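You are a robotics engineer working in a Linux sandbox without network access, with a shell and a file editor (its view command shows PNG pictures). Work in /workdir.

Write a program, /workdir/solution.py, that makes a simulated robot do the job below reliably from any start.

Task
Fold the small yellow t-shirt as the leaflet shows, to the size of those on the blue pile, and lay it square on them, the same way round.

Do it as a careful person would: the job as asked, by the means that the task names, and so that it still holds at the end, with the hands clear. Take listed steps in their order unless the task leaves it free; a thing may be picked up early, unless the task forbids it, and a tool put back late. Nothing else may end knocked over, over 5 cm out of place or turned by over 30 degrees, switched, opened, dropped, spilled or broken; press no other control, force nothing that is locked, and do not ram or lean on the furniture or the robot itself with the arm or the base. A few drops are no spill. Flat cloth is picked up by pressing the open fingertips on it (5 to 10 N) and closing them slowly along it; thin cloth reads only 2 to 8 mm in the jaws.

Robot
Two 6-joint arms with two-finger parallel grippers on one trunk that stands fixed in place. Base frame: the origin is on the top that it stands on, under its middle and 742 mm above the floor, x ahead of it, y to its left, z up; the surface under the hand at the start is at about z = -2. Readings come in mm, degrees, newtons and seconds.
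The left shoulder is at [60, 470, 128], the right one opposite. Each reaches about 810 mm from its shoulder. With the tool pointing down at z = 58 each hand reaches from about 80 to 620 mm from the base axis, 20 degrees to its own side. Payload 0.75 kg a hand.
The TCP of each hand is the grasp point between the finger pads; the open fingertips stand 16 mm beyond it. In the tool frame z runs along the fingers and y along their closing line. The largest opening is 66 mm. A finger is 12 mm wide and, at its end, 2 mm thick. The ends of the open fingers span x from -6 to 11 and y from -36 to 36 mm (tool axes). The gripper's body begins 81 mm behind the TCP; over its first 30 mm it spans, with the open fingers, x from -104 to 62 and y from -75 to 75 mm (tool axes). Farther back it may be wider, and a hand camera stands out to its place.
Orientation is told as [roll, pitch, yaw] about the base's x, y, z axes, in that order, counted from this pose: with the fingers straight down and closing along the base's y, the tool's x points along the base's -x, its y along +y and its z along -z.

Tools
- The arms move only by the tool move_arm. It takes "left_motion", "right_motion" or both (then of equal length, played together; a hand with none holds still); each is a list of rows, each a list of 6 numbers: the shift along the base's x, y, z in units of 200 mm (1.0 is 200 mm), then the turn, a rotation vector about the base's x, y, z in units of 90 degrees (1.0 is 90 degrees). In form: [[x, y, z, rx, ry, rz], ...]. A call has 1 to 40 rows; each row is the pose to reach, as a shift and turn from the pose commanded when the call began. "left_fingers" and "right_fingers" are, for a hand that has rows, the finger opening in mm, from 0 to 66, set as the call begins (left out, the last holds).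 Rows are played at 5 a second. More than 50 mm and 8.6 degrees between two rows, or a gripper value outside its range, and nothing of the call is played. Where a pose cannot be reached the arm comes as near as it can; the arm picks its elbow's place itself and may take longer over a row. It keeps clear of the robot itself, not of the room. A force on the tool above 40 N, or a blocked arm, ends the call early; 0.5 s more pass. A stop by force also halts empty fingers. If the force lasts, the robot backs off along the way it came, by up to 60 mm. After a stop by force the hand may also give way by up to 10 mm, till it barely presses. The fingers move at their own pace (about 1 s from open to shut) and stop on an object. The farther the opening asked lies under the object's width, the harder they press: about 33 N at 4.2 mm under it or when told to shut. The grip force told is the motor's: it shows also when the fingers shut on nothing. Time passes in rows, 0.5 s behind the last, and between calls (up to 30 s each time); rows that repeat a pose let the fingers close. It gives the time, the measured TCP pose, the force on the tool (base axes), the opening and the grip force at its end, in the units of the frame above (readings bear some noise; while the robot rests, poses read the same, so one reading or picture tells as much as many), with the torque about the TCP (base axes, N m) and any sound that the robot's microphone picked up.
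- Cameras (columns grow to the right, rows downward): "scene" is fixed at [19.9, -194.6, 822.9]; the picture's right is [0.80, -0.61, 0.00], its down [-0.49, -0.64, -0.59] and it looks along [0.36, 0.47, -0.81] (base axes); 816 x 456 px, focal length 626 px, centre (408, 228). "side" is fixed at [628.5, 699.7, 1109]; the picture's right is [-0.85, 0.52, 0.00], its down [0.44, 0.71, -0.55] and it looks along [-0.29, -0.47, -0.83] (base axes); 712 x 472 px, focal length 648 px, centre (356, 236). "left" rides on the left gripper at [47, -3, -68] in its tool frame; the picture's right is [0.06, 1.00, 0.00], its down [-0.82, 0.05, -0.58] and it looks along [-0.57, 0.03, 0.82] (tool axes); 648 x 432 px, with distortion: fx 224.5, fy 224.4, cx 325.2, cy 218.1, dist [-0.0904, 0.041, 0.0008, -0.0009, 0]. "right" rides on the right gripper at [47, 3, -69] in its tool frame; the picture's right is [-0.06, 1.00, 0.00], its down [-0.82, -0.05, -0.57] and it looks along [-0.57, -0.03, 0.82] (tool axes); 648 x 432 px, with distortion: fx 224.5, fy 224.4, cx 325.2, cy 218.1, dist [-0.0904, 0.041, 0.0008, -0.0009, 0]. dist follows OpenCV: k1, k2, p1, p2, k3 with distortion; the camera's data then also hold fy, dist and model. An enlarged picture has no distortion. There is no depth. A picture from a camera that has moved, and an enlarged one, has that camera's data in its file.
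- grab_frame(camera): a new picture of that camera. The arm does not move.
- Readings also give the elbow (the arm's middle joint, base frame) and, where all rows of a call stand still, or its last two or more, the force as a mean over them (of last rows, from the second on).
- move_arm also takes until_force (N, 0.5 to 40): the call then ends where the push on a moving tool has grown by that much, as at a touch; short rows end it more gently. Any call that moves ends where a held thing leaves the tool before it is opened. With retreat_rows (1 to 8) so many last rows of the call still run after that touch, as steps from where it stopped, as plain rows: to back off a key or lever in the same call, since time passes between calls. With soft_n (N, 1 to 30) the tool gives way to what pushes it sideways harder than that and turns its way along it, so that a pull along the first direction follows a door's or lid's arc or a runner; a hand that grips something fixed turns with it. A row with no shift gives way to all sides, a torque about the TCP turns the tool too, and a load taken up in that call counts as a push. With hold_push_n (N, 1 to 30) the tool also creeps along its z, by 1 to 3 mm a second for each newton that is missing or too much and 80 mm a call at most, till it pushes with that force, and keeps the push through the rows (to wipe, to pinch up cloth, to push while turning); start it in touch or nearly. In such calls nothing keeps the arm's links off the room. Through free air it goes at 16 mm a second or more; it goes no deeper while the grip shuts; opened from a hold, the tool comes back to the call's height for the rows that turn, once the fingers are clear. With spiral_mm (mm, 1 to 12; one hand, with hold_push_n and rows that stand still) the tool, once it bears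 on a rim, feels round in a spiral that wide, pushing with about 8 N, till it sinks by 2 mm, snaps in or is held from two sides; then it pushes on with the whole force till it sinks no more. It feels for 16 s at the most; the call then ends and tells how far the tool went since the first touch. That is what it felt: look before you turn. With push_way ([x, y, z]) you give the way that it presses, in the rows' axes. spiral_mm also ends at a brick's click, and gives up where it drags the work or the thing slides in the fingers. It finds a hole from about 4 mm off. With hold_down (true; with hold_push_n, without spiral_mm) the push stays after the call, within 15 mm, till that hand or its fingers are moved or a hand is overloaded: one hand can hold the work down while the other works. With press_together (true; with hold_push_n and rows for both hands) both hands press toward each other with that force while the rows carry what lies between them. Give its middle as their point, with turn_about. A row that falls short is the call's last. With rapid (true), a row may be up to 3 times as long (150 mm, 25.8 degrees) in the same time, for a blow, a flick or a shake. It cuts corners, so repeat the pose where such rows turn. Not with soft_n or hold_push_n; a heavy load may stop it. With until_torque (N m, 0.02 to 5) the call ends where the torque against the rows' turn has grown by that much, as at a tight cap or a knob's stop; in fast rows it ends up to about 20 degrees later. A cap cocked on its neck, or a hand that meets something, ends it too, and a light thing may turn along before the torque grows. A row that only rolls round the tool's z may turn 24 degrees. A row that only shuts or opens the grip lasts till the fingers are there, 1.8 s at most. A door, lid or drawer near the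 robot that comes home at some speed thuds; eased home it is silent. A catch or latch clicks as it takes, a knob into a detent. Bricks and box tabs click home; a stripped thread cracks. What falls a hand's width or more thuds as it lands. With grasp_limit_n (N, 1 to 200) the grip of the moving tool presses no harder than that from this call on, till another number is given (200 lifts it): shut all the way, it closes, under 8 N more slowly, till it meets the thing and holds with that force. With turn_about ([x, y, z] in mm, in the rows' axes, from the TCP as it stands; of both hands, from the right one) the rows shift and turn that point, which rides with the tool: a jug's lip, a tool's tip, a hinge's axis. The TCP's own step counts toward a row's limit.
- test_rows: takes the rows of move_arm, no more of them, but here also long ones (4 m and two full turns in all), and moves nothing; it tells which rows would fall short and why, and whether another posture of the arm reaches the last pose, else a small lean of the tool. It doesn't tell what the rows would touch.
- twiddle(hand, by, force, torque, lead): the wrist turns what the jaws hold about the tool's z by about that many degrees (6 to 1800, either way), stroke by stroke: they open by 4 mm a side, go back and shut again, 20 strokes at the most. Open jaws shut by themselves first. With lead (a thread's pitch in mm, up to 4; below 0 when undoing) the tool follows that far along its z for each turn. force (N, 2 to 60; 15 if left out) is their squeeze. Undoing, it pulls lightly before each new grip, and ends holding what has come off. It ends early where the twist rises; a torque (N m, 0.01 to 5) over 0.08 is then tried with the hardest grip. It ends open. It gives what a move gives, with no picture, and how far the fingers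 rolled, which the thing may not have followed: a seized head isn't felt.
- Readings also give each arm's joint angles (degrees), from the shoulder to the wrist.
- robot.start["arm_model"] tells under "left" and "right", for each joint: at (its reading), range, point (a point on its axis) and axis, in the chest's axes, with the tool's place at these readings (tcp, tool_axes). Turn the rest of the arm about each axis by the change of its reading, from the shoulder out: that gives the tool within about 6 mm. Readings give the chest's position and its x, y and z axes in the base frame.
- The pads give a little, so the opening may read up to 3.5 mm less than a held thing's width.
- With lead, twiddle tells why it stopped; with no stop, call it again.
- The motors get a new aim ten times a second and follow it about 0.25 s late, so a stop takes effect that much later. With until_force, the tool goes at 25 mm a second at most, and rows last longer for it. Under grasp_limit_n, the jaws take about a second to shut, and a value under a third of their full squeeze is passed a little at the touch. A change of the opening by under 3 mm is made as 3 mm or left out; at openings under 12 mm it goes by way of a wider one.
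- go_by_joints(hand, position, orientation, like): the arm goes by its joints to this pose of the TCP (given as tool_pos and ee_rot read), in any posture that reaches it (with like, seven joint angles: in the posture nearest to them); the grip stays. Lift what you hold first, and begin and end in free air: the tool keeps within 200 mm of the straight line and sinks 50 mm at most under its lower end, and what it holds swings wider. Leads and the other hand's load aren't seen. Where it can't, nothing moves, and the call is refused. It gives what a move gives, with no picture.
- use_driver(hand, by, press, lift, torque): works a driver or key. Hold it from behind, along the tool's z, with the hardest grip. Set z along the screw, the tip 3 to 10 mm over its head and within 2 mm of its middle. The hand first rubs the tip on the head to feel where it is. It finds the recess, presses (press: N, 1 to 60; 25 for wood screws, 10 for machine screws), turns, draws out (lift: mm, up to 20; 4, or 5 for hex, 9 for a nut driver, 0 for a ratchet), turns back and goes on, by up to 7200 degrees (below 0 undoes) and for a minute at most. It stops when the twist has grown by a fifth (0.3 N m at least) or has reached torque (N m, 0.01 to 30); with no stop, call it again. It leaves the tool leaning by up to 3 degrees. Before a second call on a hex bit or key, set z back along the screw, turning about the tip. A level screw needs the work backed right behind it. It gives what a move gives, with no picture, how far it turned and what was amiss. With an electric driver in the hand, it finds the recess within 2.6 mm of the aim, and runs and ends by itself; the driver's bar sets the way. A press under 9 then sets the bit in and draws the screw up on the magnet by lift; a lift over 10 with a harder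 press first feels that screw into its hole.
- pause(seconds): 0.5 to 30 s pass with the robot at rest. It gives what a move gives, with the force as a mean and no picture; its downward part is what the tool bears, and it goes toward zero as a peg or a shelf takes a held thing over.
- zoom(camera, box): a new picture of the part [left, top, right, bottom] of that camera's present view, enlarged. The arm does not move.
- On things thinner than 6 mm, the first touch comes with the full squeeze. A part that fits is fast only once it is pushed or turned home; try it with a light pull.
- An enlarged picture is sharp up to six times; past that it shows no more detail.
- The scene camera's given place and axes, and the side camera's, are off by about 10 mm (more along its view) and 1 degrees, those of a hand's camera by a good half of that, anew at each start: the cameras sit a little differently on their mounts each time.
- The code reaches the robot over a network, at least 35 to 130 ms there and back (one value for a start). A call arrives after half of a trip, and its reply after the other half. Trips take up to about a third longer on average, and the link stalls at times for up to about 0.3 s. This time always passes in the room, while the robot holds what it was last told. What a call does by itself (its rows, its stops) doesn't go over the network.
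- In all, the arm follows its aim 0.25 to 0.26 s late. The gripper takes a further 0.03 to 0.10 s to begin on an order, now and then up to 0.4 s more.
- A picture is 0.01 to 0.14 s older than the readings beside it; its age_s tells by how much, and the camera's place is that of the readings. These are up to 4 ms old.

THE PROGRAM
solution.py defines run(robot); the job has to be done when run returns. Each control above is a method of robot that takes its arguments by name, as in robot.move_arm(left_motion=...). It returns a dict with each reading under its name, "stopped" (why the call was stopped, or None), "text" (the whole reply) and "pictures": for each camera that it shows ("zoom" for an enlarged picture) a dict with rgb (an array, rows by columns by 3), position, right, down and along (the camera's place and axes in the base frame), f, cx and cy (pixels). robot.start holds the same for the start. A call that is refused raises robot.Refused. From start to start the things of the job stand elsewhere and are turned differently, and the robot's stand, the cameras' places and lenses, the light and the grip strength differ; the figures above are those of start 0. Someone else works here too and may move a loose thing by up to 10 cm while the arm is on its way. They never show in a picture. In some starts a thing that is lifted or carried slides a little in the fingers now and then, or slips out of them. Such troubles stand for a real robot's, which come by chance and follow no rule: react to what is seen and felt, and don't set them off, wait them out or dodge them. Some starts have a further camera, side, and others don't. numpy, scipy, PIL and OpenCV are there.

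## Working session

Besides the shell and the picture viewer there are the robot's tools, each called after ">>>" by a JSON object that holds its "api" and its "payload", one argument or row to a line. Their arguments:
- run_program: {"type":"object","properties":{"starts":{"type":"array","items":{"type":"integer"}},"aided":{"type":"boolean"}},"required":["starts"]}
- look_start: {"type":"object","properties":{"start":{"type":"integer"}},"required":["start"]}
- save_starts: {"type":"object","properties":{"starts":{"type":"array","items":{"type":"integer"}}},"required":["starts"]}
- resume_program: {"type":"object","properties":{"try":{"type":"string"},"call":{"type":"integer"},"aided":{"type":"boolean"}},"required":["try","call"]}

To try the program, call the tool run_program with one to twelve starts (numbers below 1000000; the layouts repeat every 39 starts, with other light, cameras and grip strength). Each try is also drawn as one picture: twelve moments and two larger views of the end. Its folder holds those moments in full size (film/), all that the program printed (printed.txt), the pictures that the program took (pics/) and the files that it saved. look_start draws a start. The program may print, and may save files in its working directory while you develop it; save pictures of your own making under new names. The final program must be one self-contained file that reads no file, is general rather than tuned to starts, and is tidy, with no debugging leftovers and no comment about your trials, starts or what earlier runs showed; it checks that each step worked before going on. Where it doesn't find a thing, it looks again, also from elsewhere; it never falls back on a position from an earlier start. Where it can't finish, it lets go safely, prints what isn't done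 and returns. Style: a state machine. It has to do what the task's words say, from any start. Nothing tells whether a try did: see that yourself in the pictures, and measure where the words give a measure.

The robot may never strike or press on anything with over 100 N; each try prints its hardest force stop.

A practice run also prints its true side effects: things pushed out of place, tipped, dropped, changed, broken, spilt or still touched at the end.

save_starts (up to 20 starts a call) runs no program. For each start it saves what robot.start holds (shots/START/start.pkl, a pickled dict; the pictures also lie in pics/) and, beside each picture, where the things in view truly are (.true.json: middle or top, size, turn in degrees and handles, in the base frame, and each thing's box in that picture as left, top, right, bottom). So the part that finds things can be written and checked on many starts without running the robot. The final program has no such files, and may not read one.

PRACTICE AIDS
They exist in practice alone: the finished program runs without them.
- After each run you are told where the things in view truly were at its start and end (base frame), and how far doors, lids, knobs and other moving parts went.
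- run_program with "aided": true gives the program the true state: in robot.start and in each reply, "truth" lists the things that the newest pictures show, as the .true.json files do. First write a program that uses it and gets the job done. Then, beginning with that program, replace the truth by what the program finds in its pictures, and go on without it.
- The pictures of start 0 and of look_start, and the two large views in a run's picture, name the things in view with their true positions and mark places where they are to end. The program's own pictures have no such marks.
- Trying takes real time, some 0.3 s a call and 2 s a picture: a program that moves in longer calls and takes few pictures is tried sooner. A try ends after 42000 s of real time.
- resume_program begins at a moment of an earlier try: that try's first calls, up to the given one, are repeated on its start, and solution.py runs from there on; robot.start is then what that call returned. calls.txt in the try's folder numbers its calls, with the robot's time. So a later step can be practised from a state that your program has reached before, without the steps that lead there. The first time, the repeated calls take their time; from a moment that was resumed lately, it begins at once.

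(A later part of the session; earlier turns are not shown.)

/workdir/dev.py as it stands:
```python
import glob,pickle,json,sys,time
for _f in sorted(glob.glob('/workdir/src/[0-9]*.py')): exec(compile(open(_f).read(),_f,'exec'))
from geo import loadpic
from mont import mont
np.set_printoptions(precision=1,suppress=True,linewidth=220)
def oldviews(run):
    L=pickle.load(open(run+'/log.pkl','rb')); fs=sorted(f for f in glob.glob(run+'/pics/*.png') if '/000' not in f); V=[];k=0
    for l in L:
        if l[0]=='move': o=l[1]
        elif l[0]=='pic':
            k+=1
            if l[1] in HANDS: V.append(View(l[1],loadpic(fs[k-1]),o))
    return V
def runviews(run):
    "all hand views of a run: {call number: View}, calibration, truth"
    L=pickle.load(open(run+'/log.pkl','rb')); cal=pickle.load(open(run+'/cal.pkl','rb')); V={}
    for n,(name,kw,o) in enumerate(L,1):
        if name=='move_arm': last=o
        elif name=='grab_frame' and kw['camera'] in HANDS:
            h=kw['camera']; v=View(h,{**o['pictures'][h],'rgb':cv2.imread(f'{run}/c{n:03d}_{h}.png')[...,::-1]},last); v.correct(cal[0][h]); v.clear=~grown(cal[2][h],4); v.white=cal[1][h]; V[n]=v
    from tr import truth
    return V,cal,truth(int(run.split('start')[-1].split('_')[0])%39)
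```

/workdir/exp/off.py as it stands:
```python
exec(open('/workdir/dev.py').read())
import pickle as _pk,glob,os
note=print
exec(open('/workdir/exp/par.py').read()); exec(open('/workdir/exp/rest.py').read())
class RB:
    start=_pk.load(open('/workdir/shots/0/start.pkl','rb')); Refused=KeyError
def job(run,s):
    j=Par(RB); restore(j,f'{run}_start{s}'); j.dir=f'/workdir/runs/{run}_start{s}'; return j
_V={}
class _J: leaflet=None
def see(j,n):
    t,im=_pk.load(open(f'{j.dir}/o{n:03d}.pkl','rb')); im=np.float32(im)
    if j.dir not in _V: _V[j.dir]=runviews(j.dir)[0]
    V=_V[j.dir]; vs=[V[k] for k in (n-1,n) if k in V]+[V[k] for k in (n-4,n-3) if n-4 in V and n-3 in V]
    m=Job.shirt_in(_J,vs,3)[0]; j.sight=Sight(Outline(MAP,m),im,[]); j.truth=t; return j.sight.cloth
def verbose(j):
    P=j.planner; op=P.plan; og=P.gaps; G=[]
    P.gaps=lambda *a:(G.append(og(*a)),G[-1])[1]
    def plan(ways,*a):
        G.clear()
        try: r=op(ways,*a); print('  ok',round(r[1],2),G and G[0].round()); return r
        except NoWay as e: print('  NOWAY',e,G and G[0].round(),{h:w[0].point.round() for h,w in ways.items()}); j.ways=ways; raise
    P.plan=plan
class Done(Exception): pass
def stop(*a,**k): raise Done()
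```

```bash
cd /workdir && cat ed.py fin.py summ.py rounds.py hems.py folds.py chain.py om.py; ls runs | tail -30; nproc
```

```text
def sub(f,a,b):
    import glob
    f=glob.glob('/workdir/src/'+f+'*')[0] if f[0].isdigit() else f
    s=open(f).read(); assert s.count(a)==1,(f,a,s.count(a)); open(f,'w').write(s.replace(a,b))

def cut(f,a,b,new):
    import glob
    f=glob.glob('/workdir/src/'+f+'*')[0] if f[0].isdigit() else f
    s=open(f).read(); assert s.count(a)==1,(f,a,s.count(a)); i=s.index(a); j=s.index(b,i); open(f,'w').write(s[:i]+new+s[j:])
# fin.py RUN : true measures of the laid shirt against the top blue shirt
import sys,glob,pickle,numpy as np
np.set_printoptions(precision=0,suppress=True,linewidth=200)
for d in sorted(glob.glob(f'runs/{sys.argv[1]}_start*')):
  L=pickle.load(open(d+'/log.pkl','rb')); y=b=None; ns=[]
  for l in open(d+'/notes.txt'):
    if l[0]=='#': n=int(l.split()[0][1:])
    if l.startswith('BLOCK laid') and l.split()[-1] in('finish','take_off'): ns.append((n,l.split()[-1]))
  for n,what in ns:
    for nm,kw,o in L[:n]:
        for t in o.get('truth') or []:
            if 'yellow' in t['name']: y=t
            if 'blue' in t['name'] and t['centre'][2]>17: b=t
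    a=np.radians(b['yaw']+90); R=np.array([[np.cos(a),np.sin(a),0],[-np.sin(a),np.cos(a),0],[0,0,1]]); c=np.r_[b['centre'][:2],b['foot_top_z'][1]]
    f=lambda p:np.int_(np.round((np.array(p)-c)@R.T))
    if abs(f(y['centre'])).max()>60: continue
    C=f(y['corners']); C=C[np.argsort(np.arctan2(C[:,1],C[:,0]))]
    print(d[14:],n,what,'c',f(y['centre']),'corners',*C[:,:2],'hem',*f(y['own_corners'][:2])[:,:2],'neck',f(y['neck']),'top',y['top_z']-c[2])
import sys,glob,re
for d in sorted(glob.glob(f'runs/{sys.argv[1]}_*')):
    if len(sys.argv)>2 and d.split('start')[-1] not in sys.argv[2:]: continue
    out=[]; n=''
    for l in open(d+'/notes.txt'):
        if l[0]=='#': n=l.split()[0][1:]
        if l.startswith('ROUND'):
            w=l.split(); out.append(f"{int(w[3])//1000}k/{w[5]}{'P' if 'True' in l else ''}>{w[-1][:3].upper() if w[-1].startswith('fold') else w[-1][:3]}")
        elif l.startswith('TROUBLE'): out.append(f'[{n} '+l[8:].split('[')[0].strip()[:62]+']')
        elif l.startswith(('BLOCK','Trace','NOTE')): out.append('\n    '+n+' '+l.strip().replace("  "," ").replace("  "," ")[:150])
    print(d.split('start')[-1],*out)
import sys,glob,re
for d in sorted(sum((glob.glob(f'runs/{r}_*') for r in sys.argv[1:]),[])):
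    out=[]; n=''
    for l in open(d+'/notes.txt'):
        if l[0]=='#': n=l.split()[0][1:]
        if l.startswith('ROUND'):
            w=l.split(); out.append(f"{n}:{int(w[3])//1000}k/{w[5]}{'P' if 'True' in l else ''}>{w[-1][:3].upper() if w[-1].startswith('fold') else w[-1][:3]+'S'*('sleeves' in l)}")
        elif l.startswith('TROUBLE'): out.append(f'[{n} '+l[8:].split('[')[0].strip()[:52]+']')
    print(d.split('start')[-1],*out)
# hems.py RUN..: hem folds and carry pinches against the truth
exec(open('/workdir/exp/off.py').read())
for run in sys.argv[1:]:
  for d in sorted(glob.glob(f'runs/{run}_*')):
    L=pickle.load(open(d+'/log.pkl','rb')); e=pickle.load(open(d+'/cal.pkl','rb'))[0]; n=0; ev=[]
    for l in open(d+'/notes.txt'):
        if l[0]=='#': n=int(l.split()[0][1:])
        if l.startswith('NOTE side'): a=n
        if l.startswith('BLOCK packet'): x=[float(v) for v in _re.findall(r'-?\d+\.?\d*',l)]; ev.append([a,n,x,n])
        if l.startswith('BLOCK laid') and ev[-1][3]==ev[-1][1]: ev[-1][3]=n
    Y=lambda n:[t for o in L[:n] for t in o[2].get('truth') or [] if 'yellow' in t['name']][-1]
    pose=lambda o:[forward(h,inverse(h,*read_pose(o,h))+e[h][:6]) for h in HANDS]
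    def shut(a,b): return [k for k in range(a,b) if L[k][0]=='move_arm' and all(L[k][2][h+'_gripper_width']<14 for h in HANDS)]
    for a,b,x,c in ev:
        t0,t1=Y(a),Y(b); K=shut(a,b); P0,P1=pose(L[K[0]][2]),pose(L[K[-1]][2]); P2=pose(L[K[-1]+2][2])
        F=Frame(t0['neck'][:2],bearing(np.array(t0['neck'][:2])-(P0[0][0]+P0[1][0])[:2]/2)); G=Frame(t1['neck'][:2],x[2]*DEG)
        s='%s/%d hem0 %s grip %s land %s z%s lean%s leave %s hem1 %s z%s fold %d L %d'%(d[-4:],b,np.int_(F.local(t0['own_corners'][:2])[:,0]),np.int_([F.local(p)[0] for p,A in P0]),np.int_([F.local(p)[0] for p,A in P1]),np.int_([p[2]-q[0][2] for (p,A),q in zip(P1,P0)]),np.int_([np.arctan2(A[:2,2]@F.along,-A[2,2])/DEG for p,A in P1]),np.int_([F.local(p)[0] for p,A in P2]),np.int_(G.local(t1['own_corners'][:2])[:,0]),np.int_(np.array(t1['own_corners'])[:2,2]-t1['neck'][2]),G.local(x[:2])[0],x[3])
        K=shut(b,c)
        if K: s+=' | carry %s %s w%s>%s'%(*[np.int_(G.local(p)) for p,A in pose(L[K[0]][2])],*[np.array([L[k][2][h+'_gripper_width'] for h in HANDS]) for k in (K[0],K[-1])])
        print(_re.sub(r'\[ +','[',_re.sub(' +',' ',s)))
# folds.py RUN..: for each side fold: grips in the true frame, and the half widths that came of it
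exec(open('/workdir/exp/off.py').read())
def edge(c,F,side,us):
    u,v=F.local(c.rim).T
    return np.array([(side*v[abs(u-x)<8]).max(initial=0) for x in us])
def frame(c,t,angle,side,half):
    """through the neck, and half from the edge opposite to side at the hem"""
    F=Frame(t['neck'][:2],angle)
    for _ in range(4): F=Frame(F.origin,F.angle+side*(edge(c,F,-side,[-360])[0]-half)/360)
    return Frame(F.place((-415,0)),F.angle)
US=(45,130,220,300,370); rows=[]
for run in sys.argv[1:]:
  for d in sorted(glob.glob(f'runs/{run}_*')):
    L=pickle.load(open(d+'/log.pkl','rb'))
    if not os.path.exists(d+'/cal.pkl'): continue
    e=pickle.load(open(d+'/cal.pkl','rb'))[0]; ns=sorted(int(f[-7:-4]) for f in glob.glob(d+'/o*.pkl')); n=0; fl=[]
    for l in open(d+'/notes.txt'):
        if l[0]=='#': n=int(l.split()[0][1:])
        if l.startswith('ROUND') and 'fold_side' in l: fl.append(n)
    class j: dir=d
    for f in fl:
        k=ns.index(f); done=0; half=158
        for a,b in zip(ns[k:k+5],ns[k+1:k+6]):
            c0=see(j,a); t0=j.truth; c1=see(j,b); t1=j.truth; P=[]
            for nm,kw,o in L[a:b]:
                if nm=='move_arm' and all(o[h+'_gripper_width']<12 for h in HANDS): P.append([forward(h,inverse(h,*read_pose(o,h))+e[h][:6]) for h in HANDS]); w=[o[h+'_gripper_width'] for h in HANDS]
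            if not P or done==2: continue
            ang=bearing(np.array(t0['neck'][:2])-np.mean(t0['own_corners'][:2],0)[:2]); side=np.sign(Frame(t0['neck'][:2],ang).local([p for p,A in P[0]])[:,1].sum())
            F=frame(c0,t0,ang,side,half); G=frame(c1,t1,F.angle,side,half); o=np.argsort([F.local(p)[0] for p,A in P[0]])
            jaw=lambda A:int(side*wrap(2*(bearing(A[:,1])-F.angle-np.pi/2))/2/DEG)
            r=edge(c1,G,side,US); half=edge(c1,G,side,[55])[0]; done+=1
            tx=' '.join('%s(%3d %3d j%3d)>(%3d %3d j%3d z%2d) w%.1f'%('LR'[i],*(F.local(P[0][i][0])*[1,side]),jaw(P[0][i][1]),*(F.local(P[-1][i][0])*[1,side]),jaw(P[-1][i][1]),P[-1][i][0][2]-P[0][i][0][2],w[i]) for i in o)
            cor=[(X.local(t['own_corners'][:2])*[1,side]) for X,t in((F,t0),(G,t1))]; i=cor[0][:,1].argmax(); sl=(F.local(t0['own_corners'][2:])*[1,side]); 
            rows.append((done,'%d %s/%3d %s tip %3d corner %3d>%3d slid %2d %2d'%(done,d[-4:],a,tx,sl[:,1].max(),cor[0][i,1],cor[1][i,1],-side*F.local(G.origin)[1],-side*F.local(t1['neck'])[1]),np.int_(r)))
for r in sorted(rows,key=lambda r:r[0]): print(*r[1:])
# plans the chain spread..carry in each layout with drawn outlines, no pictures
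import sys; _a=sys.argv[1:]; __name__='y'; exec(open('exp/lay.py').read()); import traceback as tb
def note(*a): pass
exec(open('exp/par.py').read()); Rot=Rotation
st=pickle.load(open('shots/0/start.pkl','rb')); sym=lambda T:np.r_[np.array(T),np.array(T)[::-1]*[1,-1]]
HF=np.array([(0,155),(245,155),(243,205),(318,252),(375,155),(425,50)]); H2=HALF_STRIP
class R:
    class Refused(Exception): pass
    start=st
    def __init__(s): s.o=dict(st,pictures={}); s.lim=0
    def move_arm(s,**kw):
        o=s.o=dict(s.o); o['stopped']=None
        for h in HANDS:
            if h+'_motion' in kw:
                p0=np.array(o[h+'_tool_pos']); r0=Rot.from_euler('xyz',o[h+'_ee_rot'],degrees=True)
                for r in np.array(kw[h+'_motion'])[-1:]:
                    o[h+'_tool_pos']=list(p0+200*r[:3]); o[h+'_ee_rot']=list((Rot.from_rotvec(r[3:]*np.pi/2)*r0).as_euler('xyz',degrees=True))
                P=read_pose(o,h)[0]; o[h+'_ft_force']=[0,0,12*(P[2]<s.job.ground(h,P))]
                if h+'_fingers' in kw: o[h+'_gripper_width']=max(3,kw[h+'_fingers'])
        return o
Arms.pressed=lambda *a:None
class C(Par):
    def look(s,*a): s.sight=Sight(Outline(MAP,MAP.fill(s.f.place(s.shape))),None,None); return s.sight.cloth
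    def snap(s): s.tools.append([s.arms.pose(h)[1] for h in HANDS])
    def pinch(s,p,o):
        r=Job.pinch(s,p,o); s.out+=' '+','.join('%s%d'%(h[0],wrap(2*(s.hands.ridge(h)-s.f.angle))/2/DEG) for h in p); return r
    def look_at_pile(s): pass
    def make_way(s,*a):
        r=Job.make_way(s,*a)
        if r: s.f=Frame(s.hem.origin+rng.normal(0,5,2),s.hem.angle+rng.normal(0,.03)); s.out+=' >(%d %d %d)'%(*s.f.origin,s.f.angle/DEG)
        return r
    def fold_over(s,p,c,f):
        Job.fold_over(s,p,c,f)
        if f is HEM_FOLD: s.shape=sym([(195,87),(408,87),(425,50)])
        else: s.half[-np.sign(c@s.f.across)]=H2; s.shape=np.r_[s.half[1],s.half[-1][::-1]*[1,-1]]
def make(n):
    pile,leaf,l2,P,room=setup(n,500); r=R(); j=r.job=C(r); j.planner.things=P.things; j.pile,j.pile_top,j.leaflet=pile,35,l2; j.hands.level=dict.fromkeys(HANDS,0.); j.out=''; j.tools=[]
    j.far_edge=Frame((600 if leaf else 455,0),0); j.choose_places(); old=j.hands.plan_anew
    j.arms.play({h:[parked(h)] for h in HANDS}); return j
def one(n):
    global rng; rng=np.random.default_rng(n)
    if scene(n%39)[0] is None: return
    j=make(n%39); g=j.places['flat'][0].frame; j.hem=j.f=Frame(g.origin+rng.normal(0,6,2),g.angle+rng.normal(0,.03)); j.out='%.1f'%j.places['flat'][0].cost; t=time.time()
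    try:
        j.shape=sym(HF); j.half={1:HF,-1:HF}; j.look(); j.hem=j.f; s=j.fold_side
        while s!=j.check_pile: s=s()
        j.out+=' '+' '.join('['+' '.join('%d/%d/%d'%(np.arcsin(T[k][:2,2]@fr.across*np.sign(fr.across[1]))/DEG,np.arctan2(T[k][:2,2]@j.pile.frame.along,-T[k][2,2])/DEG,np.arcsin(T[k][:2,1]@fr.across)/DEG) for T,fr in zip(j.tools,[j.f,j.pile.frame,j.pile.frame]))+']' for k in(0,1))
    except Trouble as e: j.out+=' !! %s %s'%(e,[f.name for f in tb.extract_tb(e.__traceback__)][1:])
    print(n,'%.0fs'%(time.time()-t),j.out,flush=True)
if _a:
    import multiprocessing as mp
    ns=list(range(39)) if _a==['all'] else list(map(int,_a)); k=int(__import__('os').fork()>0)
    for n in ns[k::2]: one(n)
    if k: __import__('os').wait()
# om.py RUN COLS W start/n,n ... : mosaics
import sys,cv2,numpy as np,os,glob
run,cols,W=sys.argv[1],int(sys.argv[2]),int(sys.argv[3]); ims=[]
for a in sys.argv[4:]:
    s,ns=a.split('/'); d=f'runs/{run}_start{s}'; have=sorted(int(f.split('/o')[-1][:-4]) for f in glob.glob(d+'/o[0-9]*.png'))
    ns=[n for n in have if int(ns.split('-')[0])<=n<=int(ns.split('-')[1])] if '-' in ns else map(int,ns.split(','))
    for n in ns:
        im=cv2.imread(f'{d}/o{n:03d}.png'); im=cv2.resize(im,(W,W*440//620),interpolation=cv2.INTER_AREA); cv2.putText(im,f'{s}/{n}',(2,12),0,.45,(0,0,255),1); ims.append(im)
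while len(ims)%cols: ims.append(ims[0]*0)
cv2.imwrite(os.environ.get('O','v/a.png'),np.vstack([np.hstack(ims[i:i+cols]) for i in range(0,len(ims),cols)]))
021_start1337
021_start1338
021_start1342
021_start1346
021_start1347
021_start1350
022_start1366
022_start1367
022_start1369
022_start1370
022_start1371
022_start1372
022_start1376
022_start1377
022_start1382
022_start1385
022_start1388
022_start1395
023_start1404
023_start1406
023_start1412
023_start1413
023_start1414
023_start1420
023_start1422
023_start1426
023_start1428
023_start1430
023_start1435
023_start1438
2
```

```bash
cd /workdir && python3 fin.py 023; python3 fin.py 022; python3 hems.py 023; python3 rounds.py 023; ls runs/023_start1428 | head -80 | tr '\n' ' '
```

```text
1404 218 take_off c [-17  -8  13] corners [-111  -92] [ 86 -93] [89 82] [-117   75] hem [81  5] [ 80 -40] neck [86 19 15] top 34.0
1406 217 take_off c [-36  49   3] corners [-39 -67] [ 74 -84] [-89 237] [-152  151] hem [-89 237] [-19 188] neck [ 42 -12  36] top 49.0
1414 195 take_off c [-18  13  21] corners [-77 -77] [ 96 -86] [92 83] [-98  98] hem [88 45] [-32  24] neck [88 20  2] top 56.0
1422 247 take_off c [-35  -3  12] corners [-120  -88] [ 88 -83] [62 91] [-130   78] hem [66 25] [ 47 -33] neck [60  7  6] top 36.0
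1422 406 take_off c [-28  -2  13] corners [-104 -100] [ 88 -89] [67 97] [-119   90] hem [68 42] [ 74 -39] neck [71  4  7] top 48.0
1426 188 take_off c [-39 -33  15] corners [-145  -96] [102 -71] [83 92] [-133   33] hem [94 38] [ 81 -19] neck [  4 -79  27] top 55.0
1428 248 finish c [-10 -10  15] corners [-107  -88] [ 94 -98] [85 86] [-109   72] hem [88 29] [ 80 -81] neck [93  9  3] top 39.0
1430 218 finish c [-12 -10  12] corners [-97 -99] [100 -90] [ 78 101] [-123   60] hem [92 50] [ 86 -33] neck [75 12  6] top 32.0
1438 196 take_off c [-7 -4 14] corners [ -84 -106] [115 -76] [81 97] [-109   89] hem [72 93] [ 88 -22] neck [104  -8   2] top 37.0
1366 252 finish c [-20  -5  14] corners [-109  -84] [ 86 -82] [64 98] [-118   75] hem [79 46] [ 70 -21] neck [84  3  2] top 46.0
1367 173 take_off c [-38  37   5] corners [  8 -91] [ 96 -44] [-55 180] [-169  119] hem [-90 109] [-49 174] neck [90 -4  1] top 39.0
1369 210 finish c [-15  -8  13] corners [-105  -81] [  88 -102] [73 97] [-107   70] hem [ 67 102] [ 83 -24] neck [82  2  9] top 40.0
1371 200 finish c [-20  -4  14] corners [-115  -87] [ 87 -85] [ 73 102] [-119   79] hem [88 69] [ 73 -40] neck [76  6  7] top 37.0
1372 230 finish c [-12  -2  13] corners [-96 -82] [106 -89] [90 93] [-113   61] hem [94 35] [ 96 -31] neck [77 30 18] top 39.0
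1376 239 finish c [-35  -2  12] corners [-135  -76] [ 82 -80] [88 89] [-131   76] hem [80 25] [ 73 -16] neck [52 13  6] top 37.0
1377 278 finish c [-15  -4  13] corners [-125  -63] [ 77 -92] [90 83] [-94  86] hem [98 31] [ 75 -42] neck [82 -8  6] top 37.0
1385 217 finish c [-16  -6  15] corners [-110  -97] [ 80 -93] [78 82] [-96  86] hem [98 44] [78 -5] neck [ 82 -12  14] top 41.0
1388 245 finish c [-15  -3  13] corners [-108  -86] [102 -81] [98 88] [-112   82] hem [84 82] [ 68 -26] neck [82 -8  6] top 37.0
1404/195 hem0 [-416 -404] grip [-408 -410] land [-62 -74] z[28 26] lean[-51 10] leave [-24 -74] hem1 [-24 -28] z[4 4] fold -217 L 223 | carry [-14 -46] [-26 74] w[6.7 6.7]>[5.8 5.1]
1406/204 hem0 [-401 -391] grip [-386 -388] land [-60 -63] z[26 20] lean[-17 -33] leave [-9 -18] hem1 [-45 -82] z[20 7] fold -232 L 243 | carry [-33 51] [-39 -78] w[3.1 4.2]>[3. 3.5]
1414/167 hem0 [-414 -411] grip [-412 -414] land [-68 -76] z[29 27] lean[-11 -1] leave [-20 -65] hem1 [-25 -34] z[9 16] fold -225 L 228 | carry [-23 -45] [-28 73] w[8.4 4.5]>[7.3 3.4]
1422/172 hem0 [-405 -402] grip [-410 -413] land [-66 -63] z[29 26] lean[-17 23] leave [-22 -53] hem1 [-25 -18] z[0 5] fold -218 L 226 | carry [-26 -59] [-22 60] w[8.6 5.1]>[7.3 4.7]
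1422/380 hem0 [-402 -418] grip [-403 -409] land [-76 -67] z[29 28] lean[-17 23] leave [-31 -58] hem1 [-28 -11] z[14 11] fold -217 L 223 | carry [-23 -61] [-20 57] w[9.4 4.4]>[8.1 4. ]
1426/175 hem0 [-413 -413] grip [-408 -418] land [-70 -71] z[27 15] lean[-10 -25] leave [-51 -34] hem1 [-6 -8] z[3 3] fold -214 L 219 | carry [-15 -59] [-28 65] w[4.5 7.4]>[4.2 6.2]
1428/204 hem0 [-415 -410] grip [-409 -411] land [-68 -69] z[27 24] lean[0 -17] leave [-18 -58] hem1 [-29 -42] z[17 21] fold -224 L 230 | carry [-25 -52] [-22 70] w[7.4 5.1]>[6.6 4.7]
1430/178 hem0 [-403 -400] grip [-398 -398] land [-53 -55] z[28 25] lean[-7 12] leave [-3 -11] hem1 [-10 -14] z[18 18] fold -207 L 222 | carry [-21 -52] [-14 70] w[7.3 5.3]>[6.7 4.8]
1435/195 hem0 [-400 -403] grip [-407 -406] land [-61 -53] z[30 17] lean[-36 16] leave [-20 -32] hem1 [-36 -28] z[18 13] fold -227 L 233
1438/176 hem0 [-404 -408] grip [-396 -403] land [-74 -77] z[23 20] lean[-3 -50] leave [-24 -36] hem1 [-47 -40] z[16 18] fold -233 L 234 | carry [-29 39] [-46 -80] w[7.9 7.3]>[6.6 6.6]
1404 38:30k/0.0>str 51:61k/0.0>spr 68:93k/0.51P>spr 91:105k/0.98>lay 108:133k/0.98>FOL 236:47k/0.04>spr 255:76k/0.58>spr 277:56k/0.57>fin
1406 [24 look_around the pile is not found] [50 look_around the pile is not found] 89:30k/0.0>str 102:62k/0.0>spr 119:108k/0.9>lay 136:138k/0.98>FOL [228 take_off the left hand did not get there] [276 assess the pile is not found] [320 assess the pile is not found] [364 assess the pile is not found] [408 assess the pile is not found] [452 assess the pile is not found] [496 assess the pile is not found] [540 assess the pile is not found]
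1412 40:28k/0.0>str 55:67k/0.0P>spr [57 spread_by_ends the right hand did not get there] 65:67k/0.0P>spr [83 spread_by_ends the fingers feel nothing under them] 91:68k/0.0P>str 105:71k/0.11>spr 122:98k/0.46>spr 141:108k/0.97>lay 158:129k/0.97P>tur 171:66k/0.15>str 181:62k/0.13>spr 205:92k/0.5>spr 225:101k/0.97>lay 242:131k/0.97P>tur 254:56k/0.11>spr [256 spread_by_ends the left hand did not get there] 264:56k/0.2>spr [282 spread_by_ends the fingers feel nothing under them] 290:57k/0.07>str 303:51k/0.46>fin
1413 44:31k/0.0>str 58:66k/0.02P>spr 77:102k/0.91>lay 97:141k/0.94>FOL 157:71k/0.0>spr [159 spread_by_ends the left hand did not get there] 170:71k/0.0>spr 185:73k/0.75>str 197:51k/0.0>spr 217:99k/0.51>spr 235:106k/0.97>lay 254:136k/0.91P>tur 266:60k/0.09>spr 287:89k/0.42P>spr 306:81k/0.7>fin
1414 53:30k/0.0>str 66:70k/0.0>spr 79:101k/0.44P>spr 95:107k/0.95>lay 109:138k/0.97>FOL 213:52k/0.0P>spr 227:80k/0.68>spr 242:55k/0.62>spr 257:47k/0.66>fin
1420 43:27k/0.0>str 56:54k/0.0>spr 77:94k/0.1P>spr 98:105k/0.98>lay 117:137k/0.97>FOL [197 fold_hem the fingers feel nothing under them] 208:70k/0.0>spr 225:61k/0.36>spr 242:68k/0.56>spr 258:48k/0.16>spr 276:42k/0.0>fin
1422 36:30k/0.0>str 50:67k/0.0P>spr 77:103k/0.98>lay 95:134k/0.92>FOL 265:58k/0.08>spr 282:83k/0.8>lay 302:127k/0.93>FOL 426:48k/0.01>fin
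1426 38:29k/0.0>str 51:59k/0.0P>spr 75:71k/0.0>spr 94:104k/0.94>lay 111:134k/0.97>FOL 208:48k/0.0>str 220:48k/0.01>spr 237:105k/0.97P>tur 249:46k/0.25>spr 274:105k/0.98>fin
1428 51:30k/0.0>str 67:58k/0.0>spr 86:95k/0.63P>spr 108:108k/0.92>lay 126:135k/0.92>FOL
1430 38:29k/0.0>str 51:47k/0.0>spr 69:70k/0.07>spr 89:105k/0.96>lay 105:134k/0.97>FOL 236:35k/0.62>fin
1435 44:29k/0.0>str 57:50k/0.0>spr 78:86k/0.08P>spr 102:109k/0.95>lay 120:142k/0.93>FOL 198:43k/0.93>str 210:55k/0.0>spr 230:57k/0.63>spr [248 spread_by_ends the fingers feel nothing under them] 256:57k/0.62>spr 278:101k/0.72>spr 296:83k/0.53>fin
1438 38:29k/0.0>str 50:53k/0.0>spr 71:106k/0.98>ass 77:104k/0.97>lay 95:132k/0.88>FOL 214:56k/0.0>spr 231:78k/0.57>spr 252:69k/0.63>spr 269:97k/0.76>spr 287:78k/0.03>fin
c002_left.png c003_right.png c005_left.png c006_right.png c008_left.png c009_right.png c011_left.png c012_right.png c014_left.png c015_right.png c017_left.png c018_right.png c020_left.png c021_right.png c023_left.png c024_right.png c026_right.png c041_left.png c042_right.png c044_left.png c045_right.png c047_left.png c048_right.png c050_left.png c051_right.png c063_left.png c064_right.png c066_left.png c067_right.png c082_left.png c083_right.png c085_left.png c086_right.png c104_left.png c105_right.png c107_left.png c108_right.png c119_left.png c120_right.png c122_left.png c123_right.png c125_left.png c126_right.png c137_left.png c138_right.png c140_left.png c141_right.png c143_left.png c144_right.png c150_left.png c151_right.png c153_left.png c154_right.png c156_left.png c157_right.png c167_left.png c168_right.png c170_left.png c171_right.png c173_left.png c174_right.png c181_left.png c182_right.png c184_left.png c185_right.png c187_left.png c188_right.png c201_right.png c203_left.png c204_right.png c221_right.png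 c231_right.png c248_right.png c250_right.png c252_right.png c254_left.png c255_right.png c257_left.png c258_right.png c260_left.png 
```

```bash
cd /workdir && python3 summ.py 023 | cut -c1-220 | head -150
```

```text
1404 
    26 NOTE pile [ 246 -131 -3] [ 251 -131 -2] [ 249 -141 -5] [217 178 4 6] 30k/0.0>str 61k/0.0>spr 93k/0.51P>spr 105k/0.98>lay 133k/0.98>FOL 
    124 NOTE side [1] [88 92 93 90 90 93 96] [-157 -162 -165 -161 -187 -201 -162] [ -3 430] neck -14.0 
    128 NOTE slide [430 198] -171 to [449 184] -161 
    134 NOTE side [1] [87 85 89 89 89 84 84] [-157 -154 -157 -159 -241 -219 -158] [ -3 437] neck None 
    149 NOTE side [ 1 -1] [81 81 86 87 88 88 87] [ -84 -85 -86 -87 -137 -115 -90] [ -9 436] neck None 
    165 NOTE side [ 1 -1] [73 75 81 82 86 87 86] [-81 -80 -83 -83 -84 -85 -91] [ -3 437] neck None 
    169 NOTE slide [448 179] -161 to [418 183] -176 
    178 NOTE side [ 1 -1] [75 77 83 83 84 85 87] [-77 -78 -83 -84 -83 -84 -92] [ -4 428] neck -24.0 
    190 NOTE slide [422 190] -172 to [510 190] -172 
    192 NOTE pile [ 245 -132 -3] [ 251 -131 -2] [ 249 -141 -5] [216 177 4 5] 
    195 BLOCK packet [319 164] -175.4 [223 175 3 6] carry_to_pile 
    209 BLOCK laid [ 1 -8] 2.1 [211 185 0 5] collar 10 [ 239 -133 -2] [ 251 -131 -2] [ 249 -141 -5] [51] uncurl 
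    218 BLOCK laid [ 1 -6] 1.5 [211 187 1 5] collar 20 [ 238 -132 -1] [ 251 -131 -2] [ 249 -141 -5] [38] take_off 
    230 NOTE pile [ 245 -132 -3] [ 251 -131 -3] [ 249 -142 -5] [216 178 5 6] 47k/0.04>spr 76k/0.58>spr 56k/0.57>fin
1406 [24 look_around the pile is not found] [50 look_around the pile is not found] 
    78 NOTE pile [218 211 171] [212 209 172] [215 220 170] [215 175 4 5] 30k/0.0>str 62k/0.0>spr 108k/0.9>lay 138k/0.98>FOL 
    152 NOTE side [1] [87 81 77 79 80 81 81] [-141 -142 -143 -147 -207 -184 -137] [ -2 426] neck 16.0 
    156 NOTE slide [ 31 -59] -10 to [63 12] -10 
    162 NOTE side [1] [77 78 81 84 81 82 82] [-142 -146 -147 -148 -213 -197 -145] [ -4 407] neck None 
    177 NOTE side [ 1 -1] [65 70 78 86 87 89 91] [-82 -83 -85 -85 -85 -88 -90] [ -3 409] neck None 
    181 NOTE slide [61 16] -14 to [61 -7] -14 
    187 NOTE side [ 1 -1] [69 74 77 85 88 89 90] [-72 -79 -84 -86 -87 -89 -89] [ -4 405] neck None 
    199 NOTE slide [61 -9] -14 to [5 6] -14 
    201 NOTE pile [218 211 171] [212 209 172] [215 220 170] [215 175 5 5] 
    204 BLOCK packet [180 -42] -9.2 [243 179 4 6] carry_to_pile 
    217 BLOCK laid [ 5 174] -58.0 [318 155 19 36] collar 42 [219 209 171] [212 209 172] [215 220 170] [56] take_off [228 take_off the left hand did not get there] [276 assess the pile is not found] [320 assess the pile i
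1412 
    26 NOTE pile [ 282 -113 16] [ 280 -120 16] [ 283 -122 13] [215 175 5 5] 28k/0.0>str 67k/0.0P>spr [57 spread_by_ends the right hand did not get there] 67k/0.0P>spr [83 spread_by_ends the fingers feel nothing under the
1413 
    26 NOTE pile [196 185 204] [193 184 204] [191 193 201] [214 177 4 5] 31k/0.0>str 66k/0.02P>spr 102k/0.91>lay 141k/0.94>FOL 
    115 NOTE side [1] [80 85 86 85 84 84 83] [-146 -151 -152 -150 -180 -174 -146] [-13 430] neck 16.0 
    120 NOTE slide [ 23 -97] -11 to [ 59 -32] -21 
    129 NOTE side [1] [70 80 84 82 81 82 84] [-141 -149 -149 -148 -189 -192 -149] [ -6 418] neck None 
    148 NOTE side [ 1 -1] [76 84 89 89 89 90 91] [ -76 -67 -74 -89 -90 -100 -103] [ -7 423] neck 22.0 71k/0.0>spr [159 spread_by_ends the left hand did not get there] 71k/0.0>spr 73k/0.75>str 51k/0.0>spr 99k/0.51>spr 106
1414 
    26 NOTE pile [ 45 -219 -11] [ 42 -217 -11] [ 38 -226 -14] [216 177 5 5] 30k/0.0>str 70k/0.0>spr 101k/0.44P>spr 107k/0.95>lay 138k/0.97>FOL 
    122 NOTE side [1] [85 86 86 89 87 87 88] [-151 -152 -156 -158 -214 -207 -176] [ -2 440] neck -16.0 
    127 NOTE slide [491 105] -176 to [491 9] -176 
    130 NOTE side [1] [89 85 88 89 87 88 90] [-156 -153 -158 -160 -224 -244 -175] [ -4 440] neck -14.0 
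    142 NOTE side [ 1 -1] [88 84 88 90 90 90 88] [-87 -89 -89 -89 -87 -90 -90] [ -7 433] neck -16.0 
    146 NOTE slide [501 29] -173 to [461 72] -188 
    149 NOTE side [ 1 -1] [81 84 88 91 89 90 89] [-92 -88 -88 -88 -89 -94 -94] [ -3 432] neck -20.0 
    162 NOTE slide [465 68] -187 to [513 76] -187 
    164 NOTE pile [ 44 -220 -11] [ 42 -217 -11] [ 38 -226 -14] [215 177 5 5] 
    167 BLOCK packet [317 105] 171.4 [228 176 3 4] carry_to_pile 
    182 BLOCK laid [ 8 18] -8.3 [203 186 16 20] collar 24 [ 45 -216 -12] [ 42 -217 -11] [ 38 -226 -14] [63] uncurl 
    195 BLOCK laid [ 6 16] -7.4 [206 187 17 20] collar 20 [ 47 -216 -12] [ 42 -217 -12] [ 38 -226 -14] [62] take_off 
    207 NOTE pile [ 44 -220 -11] [ 42 -217 -11] [ 38 -226 -14] [216 177 5 6] 52k/0.0P>spr 80k/0.68>spr 55k/0.62>spr 47k/0.66>fin
1420 
    26 NOTE pile [160 222 151] [154 226 152] [160 227 150] [215 177 5 6] 27k/0.0>str 54k/0.0>spr 94k/0.1P>spr 105k/0.98>lay 137k/0.97>FOL 
    134 NOTE side [1] [79 83 83 83 82 82 81] [-152 -149 -148 -146 -193 -177 -149] [ -3 423] neck None 
    138 NOTE slide [ 40 -56] -14 to [78 23] -24 
    147 NOTE side [1] [77 84 85 85 84 84 78] [-154 -151 -149 -148 -200 -204 -159] [ -2 416] neck None 
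    166 NOTE side [ 1 -1] [75 83 86 89 90 89 80] [-65 -65 -82 -87 -90 -95 -99] [ -3 407] neck None 
    170 NOTE slide [78 24] -21 to [ 56 -16] -16 
    179 NOTE side [ 1 -1] [73 81 87 92 92 90 85] [ -73 -70 -83 -90 -92 -99 -102] [ -3 410] neck None [197 fold_hem the fingers feel nothing under them] 70k/0.0>spr 61k/0.36>spr 68k/0.56>spr 48k/0.16>spr 42k/0.0>fin
1422 
    26 NOTE pile [ 122 -227 21] [ 120 -227 21] [ 122 -232 18] [214 175 5 5] 30k/0.0>str 67k/0.0P>spr 103k/0.98>lay 134k/0.92>FOL 
    113 NOTE side [1] [81 86 87 86 86 86 84] [-161 -154 -155 -155 -199 -183 -157] [ -3 432] neck -4.0 
    117 NOTE slide [460 141] -176 to [482 80] -166 
    126 NOTE side [1] [83 86 86 87 88 85 83] [-156 -155 -157 -157 -221 -197 -157] [ -1 435] neck -16.0 
    143 NOTE side [ 1 -1] [83 85 86 87 90 89 88] [-79 -83 -86 -88 -87 -93 -95] [ -3 435] neck -14.0 
    147 NOTE slide [483 93] -164 to [424 110] -189 
    156 NOTE side [ 1 -1] [80 86 88 89 88 90 90] [-78 -79 -88 -87 -88 -91 -86] [ -3 426] neck None 
    167 NOTE slide [429 117] -187 to [509 117] -187 
    169 NOTE pile [ 123 -228 20] [ 120 -227 21] [ 122 -232 18] [215 176 5 5] 
    172 BLOCK packet [322 139] 175.5 [226 182 3 7] carry_to_pile 
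    187 BLOCK laid [-10 -9] 4.0 [208 189 3 5] collar 2 [ 129 -225 19] [ 128 -223 18] [ 127 -228 16] [45] uncurl 
    194 BLOCK laid [-11 -9] 3.0 [209 187 1 3] collar 4 [ 129 -225 18] [ 128 -223 18] [ 127 -228 16] [44] square_up 
    210 BLOCK laid [-12 -6] 1.8 [211 185 3 6] collar 12 [ 136 -222 18] [ 136 -221 18] [ 135 -226 17] [44] square_up 
    229 BLOCK laid [-16 -7] 2.1 [213 184 3 7] collar 2 [ 143 -218 19] [ 143 -218 19] [ 142 -224 18] [41] square_up 
    247 BLOCK laid [-16 -6] 1.8 [213 185 3 7] collar -8 [ 148 -216 19] [ 149 -216 20] [ 147 -223 19] [42] take_off 
    259 NOTE pile [ 149 -217 20] [ 149 -217 20] [ 147 -224 18] [219 176 3 8] 58k/0.08>spr 83k/0.8>lay 127k/0.93>FOL 
    320 NOTE side [1] [80 86 86 83 85 87 86] [-148 -150 -153 -153 -195 -187 -164] [ -9 426] neck 2.0 
    324 NOTE slide [465 151] -173 to [480 64] -168 
    333 NOTE side [1] [91 87 81 79 88 88 88] [-150 -154 -156 -156 -215 -235 -176] [ -6 431] neck -6.0 
    351 NOTE side [ 1 -1] [88 85 81 82 92 95 94] [-84 -85 -86 -87 -86 -87 -85] [ -6 434] neck 4.0 
    355 NOTE slide [483 78] -168 to [426 103] -193 
    364 NOTE side [ 1 -1] [86 87 86 85 89 94 96] [-83 -82 -86 -88 -88 -90 -82] [ -8 420] neck 8.0 
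    375 NOTE slide [430 110] -188 to [510 110] -188 
    377 NOTE pile [ 136 -220 22] [ 137 -216 23] [ 129 -231 20] [226 180 5 12] 
    380 BLOCK packet [319 133] 174.8 [223 185 4 2] carry_to_pile 
    398 BLOCK laid [1 0] -0.5 [211 195 3 7] collar 14 [ 134 -221 25] [ 137 -216 23] [ 129 -230 20] [53] uncurl 
    406 BLOCK laid [2 0] -1.3 [213 196 3 8] collar 4 [ 133 -220 25] [ 138 -216 23] [ 129 -231 20] [54] take_off 
    420 NOTE pile [ 135 -222 22] [ 137 -218 23] [ 129 -232 20] [228 181 5 13] 48k/0.01>fin
1426 
    26 NOTE pile [ 175 -243 -30] [ 173 -243 -31] [ 166 -244 -33] [215 177 5 5] 29k/0.0>str 59k/0.0P>spr 71k/0.0>spr 104k/0.94>lay 134k/0.97>FOL 
    128 NOTE side [1] [87 87 87 85 85 87 89] [-146 -154 -154 -154 -198 -182 -157] [ -6 423] neck -6.0 
    132 NOTE slide [459 173] -171 to [457 160] -156 
    141 NOTE side [1] [88 87 86 86 86 86 87] [-145 -153 -154 -155 -200 -184 -157] [ -5 430] neck None 
    158 NOTE side [ 1 -1] [82 84 83 86 85 83 81] [-84 -84 -84 -83 -86 -96 -98] [ -3 422] neck None 
    170 NOTE slide [458 178] -153 to [490 194] -153 
    172 NOTE pile [ 175 -244 -30] [ 173 -243 -31] [ 166 -244 -33] [216 178 5 5] 
    175 BLOCK packet [312 104] -153.5 [219 175 4 4] carry_to_pile 
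    188 BLOCK laid [-38 -45] 11.2 [259 177 14 24] collar -16 [ 173 -245 -28] [ 173 -243 -31] [ 166 -244 -33] [61] take_off 
    202 NOTE pile [ 176 -245 -32] [ 173 -244 -32] [ 167 -245 -34] [216 178 5 5] 48k/0.0>str 48k/0.01>spr 105k/0.97P>tur 46k/0.25>spr 105k/0.98>fin
1428 
    26 NOTE pile [ 48 -197 352] [ 52 -195 -8] [ 50 -209 -10] [217 178 5 5] 30k/0.0>str 58k/0.0>spr 95k/0.63P>spr 108k/0.92>lay 135k/0.92>FOL 
    144 NOTE side [1] [80 87 87 89 88 88 89] [-152 -154 -157 -159 -188 -190 -158] [ -7 430] neck 0.0 
    148 NOTE slide [461 151] -170 to [485 5] -180 
    157 NOTE side [1] [85 88 91 89 88 92 92] [-155 -157 -159 -160 -215 -242 -173] [ -8 432] neck -4.0 
    174 NOTE side [ 1 -1] [82 85 87 87 86 87 87] [-82 -88 -86 -84 -86 -89 -88] [ -4 432] neck -4.0 
    179 NOTE slide [486 22] -176 to [446 80] -196 
    188 NOTE side [ 1 -1] [82 85 86 87 85 87 90] [-81 -86 -87 -84 -86 -88 -88] [ -2 426] neck 2.0 
    199 NOTE slide [454 82] -192 to [510 82] -192 
    201 NOTE pile [ 48 -198 -8] [ 52 -195 -8] [ 50 -209 -10] [217 178 4 6] 
    204 BLOCK packet [329 124] 169.5 [230 180 5 4] carry_to_pile 
    221 BLOCK laid [ 2 -16] 6.2 [221 184 2 5] collar 16 [ 49 -202 -6] [ 52 -195 -8] [ 50 -209 -10] [51] uncurl 
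    231 BLOCK laid [ 1 -14] 4.4 [215 183 1 4] collar 16 [ 51 -203 -6] [ 52 -196 -8] [ 50 -209 -10] [50] square_up 
    248 BLOCK laid [ 0 -2] 0.1 [213 184 3 9] collar 18 [ 47 -201 -7] [ 52 -195 -8] [ 50 -209 -10] [47] finish
1430 
    26 NOTE pile [ 156 -205 2] [ 162 -206 2] [ 163 -213 0] [213 174 5 4] 29k/0.0>str 47k/0.0>spr 70k/0.07>spr 105k/0.96>lay 134k/0.97>FOL 
    123 NOTE side [1] [86 86 84 83 84 86 87] [-148 -153 -152 -155 -200 -195 -155] [ -7 423] neck 0.0 
    128 NOTE slide [458 152] -177 to [480 -8] -182 
    134 NOTE side [1] [84 84 84 83 83 86 85] [-147 -152 -154 -159 -221 -236 -166] [ -4 436] neck None 
    149 NOTE side [ 1 -1] [89 86 82 81 83 79 95] [-80 -85 -86 -82 -76 -68 -65] [ -9 407] neck 4.0 
    153 NOTE slide [485 20] -175 to [439 46] -195 
    162 NOTE side [ 1 -1] [84 86 85 83 83 83 83] [-84 -84 -87 -84 -82 -81 -75] [ -3 423] neck None 
    173 NOTE slide [453 48] -193 to [509 48] -193 
    175 NOTE pile [ 155 -206 1] [ 162 -206 2] [ 163 -213 0] [213 174 4 5] 
    178 BLOCK packet [318 98] 172.3 [222 175 2 7] carry_to_pile 
    192 BLOCK laid [ 0 -18] 7.6 [206 181 3 6] collar 20 [ 154 -210 4] [ 162 -206 2] [ 163 -213 0] [44] uncurl 
    201 BLOCK laid [ 0 -16] 5.9 [209 181 4 6] collar 16 [ 153 -210 6] [ 162 -206 2] [ 163 -213 0] [40] square_up 
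    218 BLOCK laid [ 0 -4] 1.9 [208 180 6 9] collar 18 [ 152 -211 6] [ 162 -206 2] [ 163 -213 0] [38] finish 
    230 NOTE pile [ 156 -201 3] [ 163 -201 5] [ 165 -207 2] [214 175 4 5] 35k/0.62>fin
1435 
    26 NOTE pile [ 164 -151 -6] [ 171 -151 -6] [ 169 -165 -8] [216 176 4 5] 29k/0.0>str 50k/0.0>spr 86k/0.08P>spr 109k/0.95>lay 142k/0.93>FOL 
    138 NOTE side [1] [89 91 90 87 89 91 94] [-163 -163 -162 -160 -214 -203 -178] [ -5 437] neck -6.0 
    142 NOTE slide [416 238] -164 to [439 223] -154 
    151 NOTE side [1] [89 88 87 86 87 89 89] [-156 -155 -157 -163 -220 -216 -174] [ -3 437] neck -16.0 
    170 NOTE side [ 1 -1] [89 91 94 92 91 92 92] [-88 -91 -93 -93 -90 -92 -98] [ -6 437] neck -12.0 
    174 NOTE slide [427 230] -156 to [372 226] -176 
    177 NOTE side [ 1 -1] [90 92 95 94 92 91 87] [-90 -93 -94 -94 -89 -91 -93] [ -5 430] neck None 
    190 NOTE slide [379 232] -175 to [507 208] -175 
    192 NOTE pile [ 164 -153 -6] [ 171 -151 -6] [ 169 -165 -8] [216 176 4 5] 
    195 BLOCK packet [325 196] -172.3 [233 190 2 2] assess 43k/0.93>str 55k/0.0>spr 57k/0.63>spr [248 spread_by_ends the fingers feel nothing under them] 57k/0.62>spr 101k/0.72>spr 83k/0.53>fin
1438 
    26 NOTE pile [256 142 180] [255 143 182] [256 155 179] [215 176 3 5] 29k/0.0>str 53k/0.0>spr 
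    71 NOTE slide [ 138 -173] 6 to [ 41 -212] 1 106k/0.98>ass 104k/0.97>lay 132k/0.88>FOL 
    114 NOTE side [1] [74 83 81 83 83 82 79] [-152 -148 -148 -148 -191 -201 -151] [ -4 425] neck 12.0 
    118 NOTE slide [ 36 -86] -10 to [ 57 -38] -15 
    127 NOTE side [1] [70 84 84 84 84 82 83] [-154 -150 -150 -148 -199 -226 -147] [ -6 424] neck None 
    145 NOTE side [ 1 -1] [71 85 89 92 92 91 89] [ -68 -61 -86 -91 -92 -97 -100] [ -3 421] neck 12.0 
    150 NOTE slide [ 48 -41] -16 to [ 56 -33] -16 
    156 NOTE side [ 1 -1] [74 91 92 91 92 92 92] [-71 -60 -89 -92 -91 -94 -94] [ -9 417] neck None 
    168 NOTE slide [ 60 -33] -17 to [ 5 -19] -12 
    170 NOTE pile [256 142 180] [255 143 182] [256 155 179] [214 178 4 6] 
    176 BLOCK packet [184 -56] -12.5 [234 188 4 10] carry_to_pile 
    189 BLOCK laid [ 0 -1] 2.3 [212 197 4 7] collar 14 [257 141 184] [255 143 182] [256 155 179] [63] uncurl 
```

```bash
cd /workdir && grep -B1 "stereo" runs/023_*/notes.txt | grep -v "^--" | cut -c1-100; cat ov.py crop.py
```

```text
runs/023_start1404/notes.txt-#220 pic right
runs/023_start1404/notes.txt:  stereo near
runs/023_start1404/notes.txt-#222 pic right
runs/023_start1404/notes.txt:  stereo near
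runs/023_start1406/notes.txt-#219 pic left
runs/023_start1406/notes.txt:  stereo near
runs/023_start1406/notes.txt-#221 pic left
runs/023_start1406/notes.txt:  stereo near
runs/023_start1406/notes.txt-#223 pic right
runs/023_start1406/notes.txt:  stereo right 55
runs/023_start1414/notes.txt-#197 pic right
runs/023_start1414/notes.txt:  stereo near
runs/023_start1414/notes.txt-#199 pic right
runs/023_start1414/notes.txt:  stereo near
runs/023_start1422/notes.txt-#249 pic right
runs/023_start1422/notes.txt:  stereo near
runs/023_start1422/notes.txt-#251 pic right
runs/023_start1422/notes.txt:  stereo near
runs/023_start1422/notes.txt-#408 pic right
runs/023_start1422/notes.txt:  stereo near
runs/023_start1422/notes.txt-#410 pic right
runs/023_start1422/notes.txt:  stereo near
runs/023_start1426/notes.txt-#190 pic right
runs/023_start1426/notes.txt:  stereo near
runs/023_start1426/notes.txt-#192 pic right
runs/023_start1426/notes.txt:  stereo near
runs/023_start1426/notes.txt-#194 pic left
runs/023_start1426/notes.txt:  stereo left 55
runs/023_start1428/notes.txt-#250 pic right
runs/023_start1428/notes.txt:  stereo near
runs/023_start1428/notes.txt-#252 pic right
runs/023_start1428/notes.txt:  stereo near
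runs/023_start1430/notes.txt-#220 pic right
runs/023_start1430/notes.txt:  stereo near
runs/023_start1430/notes.txt-#222 pic right
runs/023_start1430/notes.txt:  stereo near
runs/023_start1438/notes.txt-#198 pic left
runs/023_start1438/notes.txt:  stereo near
runs/023_start1438/notes.txt-#200 pic left
runs/023_start1438/notes.txt:  stereo near
# ov.py RUN COLS start/n,n.. : mosaics with true points (red: now, green: previous look) and grips since the previous look
exec(open('/workdir/exp/off.py').read())
run,cols=sys.argv[1],int(sys.argv[2]); ims=[]; W=int(os.environ.get('W',380))
for a in sys.argv[3:]:
    s,ns=a.split('/'); d=f'runs/{run}_start{s}'; L=pickle.load(open(d+'/log.pkl','rb')); e=pickle.load(open(d+'/cal.pkl','rb'))[0]; have=sorted(int(f.split('/o')[-1][:-4]) for f in glob.glob(d+'/o[0-9]*.pkl')); c=None
    for n in map(int,ns.split(',')):
        t,im=pickle.load(open(f'{d}/o{n:03d}.pkl','rb')); c=np.array(t['centre'][:2]) if c is None else c
        G=Grid(c-280,c+280,560/W); x=np.uint8(np.clip(cv2.remap(np.float32(im),np.float32(MAP.pixel(G.xy)),None,cv2.INTER_CUBIC)*220,0,255))[:W,:W,::-1].copy(); px=lambda p:tuple(map(int,G.pixel(p)))
        for p in [*t['own_corners'],t['neck']]: cv2.circle(x,px(p),3,(0,0,255),-1)
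        nx=min([k for k in have if k>n]+[len(L)])
        P=[[forward(h,inverse(h,*read_pose(o,h))+e[h][:6])[0] for h in HANDS] for nm,kw,o in L[n:nx] if nm=='move_arm' and all(o[h+'_gripper_width']<12 for h in HANDS)]
        if P:
            for k in (0,1): cv2.arrowedLine(x,px(P[0][k]),px(P[-1][k]),(255,0,0),1,tipLength=.05)
        x=x[::-1,::-1].copy(); cv2.putText(x,f'{s}/{n}',(2,12),0,.45,(0,0,255),1); ims.append(x)
while len(ims)%cols: ims.append(ims[0]*0)
cv2.imwrite('v/a.png',np.vstack([np.hstack(ims[i:i+cols]) for i in range(0,len(ims),cols)]))
# crop.py run cols size start/oNNN ... : views cropped about the shirt, 500 mm wide unless W=
import sys,cv2,numpy as np,glob,pickle,os
exec(open('dev.py').read())
run,cols,px=sys.argv[1],int(sys.argv[2]),int(sys.argv[3]); ims=[]; Wd=float(os.environ.get('W',540))
for f in sys.argv[4:]:
  s,ns=f.split('/'); fs=sorted(glob.glob(f'runs/{run}_*{s}*/o*.pkl'))
  if '-' in ns: a,b=map(int,ns.split('-')); fs=[g for g in fs if a<=int(g[-7:-4])<=b]
  elif ns=='last': fs=fs[-1:]
  else: fs=[g for g in fs if int(g[-7:-4]) in map(int,ns.split(','))]
  for g in fs:
    t,im=pickle.load(open(g,'rb')); im=np.float32(im); m=largest_part(grown(is_yellow(im),-2)); P=MAP.xy[m]; c=(P.min(0)+P.max(0))/2
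    G=Grid(c-Wd/2,c+Wd/2-1e-3,Wd/px); a=cv2.remap(im,np.float32(MAP.pixel(G.xy)),None,cv2.INTER_LINEAR); a=np.uint8(np.clip(a[...,::-1]*210,0,255)).copy()
    if t and os.environ.get('T'):
        for k,p in enumerate(t['own_corners']): cv2.circle(a,tuple(np.int_(G.pixel(p)).tolist()),3,[(255,0,0),(255,0,0),(0,0,255),(0,0,255)][k],-1)
    if os.environ.get('G'):
        L=pickle.load(open(os.path.dirname(g)+'/log.pkl','rb'))
        for nm,kw,o in L[int(g[-7:-4]):]:
            if nm=='grab_frame' and kw['camera'] in HANDS: break
            if 'hold_push_n' in kw:
                for h in HANDS:
                    if h+'_motion' in kw:
                        e=pickle.load(open(os.path.dirname(g)+'/cal.pkl','rb'))[0][h]; p,A=forward(h,inverse(h,*read_pose(o,h))+e[:6]); q=np.int_(G.pixel([p+17*A[:,1],p-17*A[:,1]])).tolist()
                        cv2.line(a,q[0],q[1],(0,200,0) if o[h+'_gripper_width']>.7 else (255,0,255),2)
    a=np.ascontiguousarray(a[::-1,::-1][:px,:px]); cv2.putText(a,s+' '+g[-7:-4],(2,12),0,.4,(0,0,255),1); ims.append(a)
while len(ims)%cols: ims.append(ims[0]*0)
cv2.imwrite(os.environ.get('O','v/a.png'),np.vstack([np.hstack(ims[i:i+cols]) for i in range(0,len(ims),cols)]))
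```

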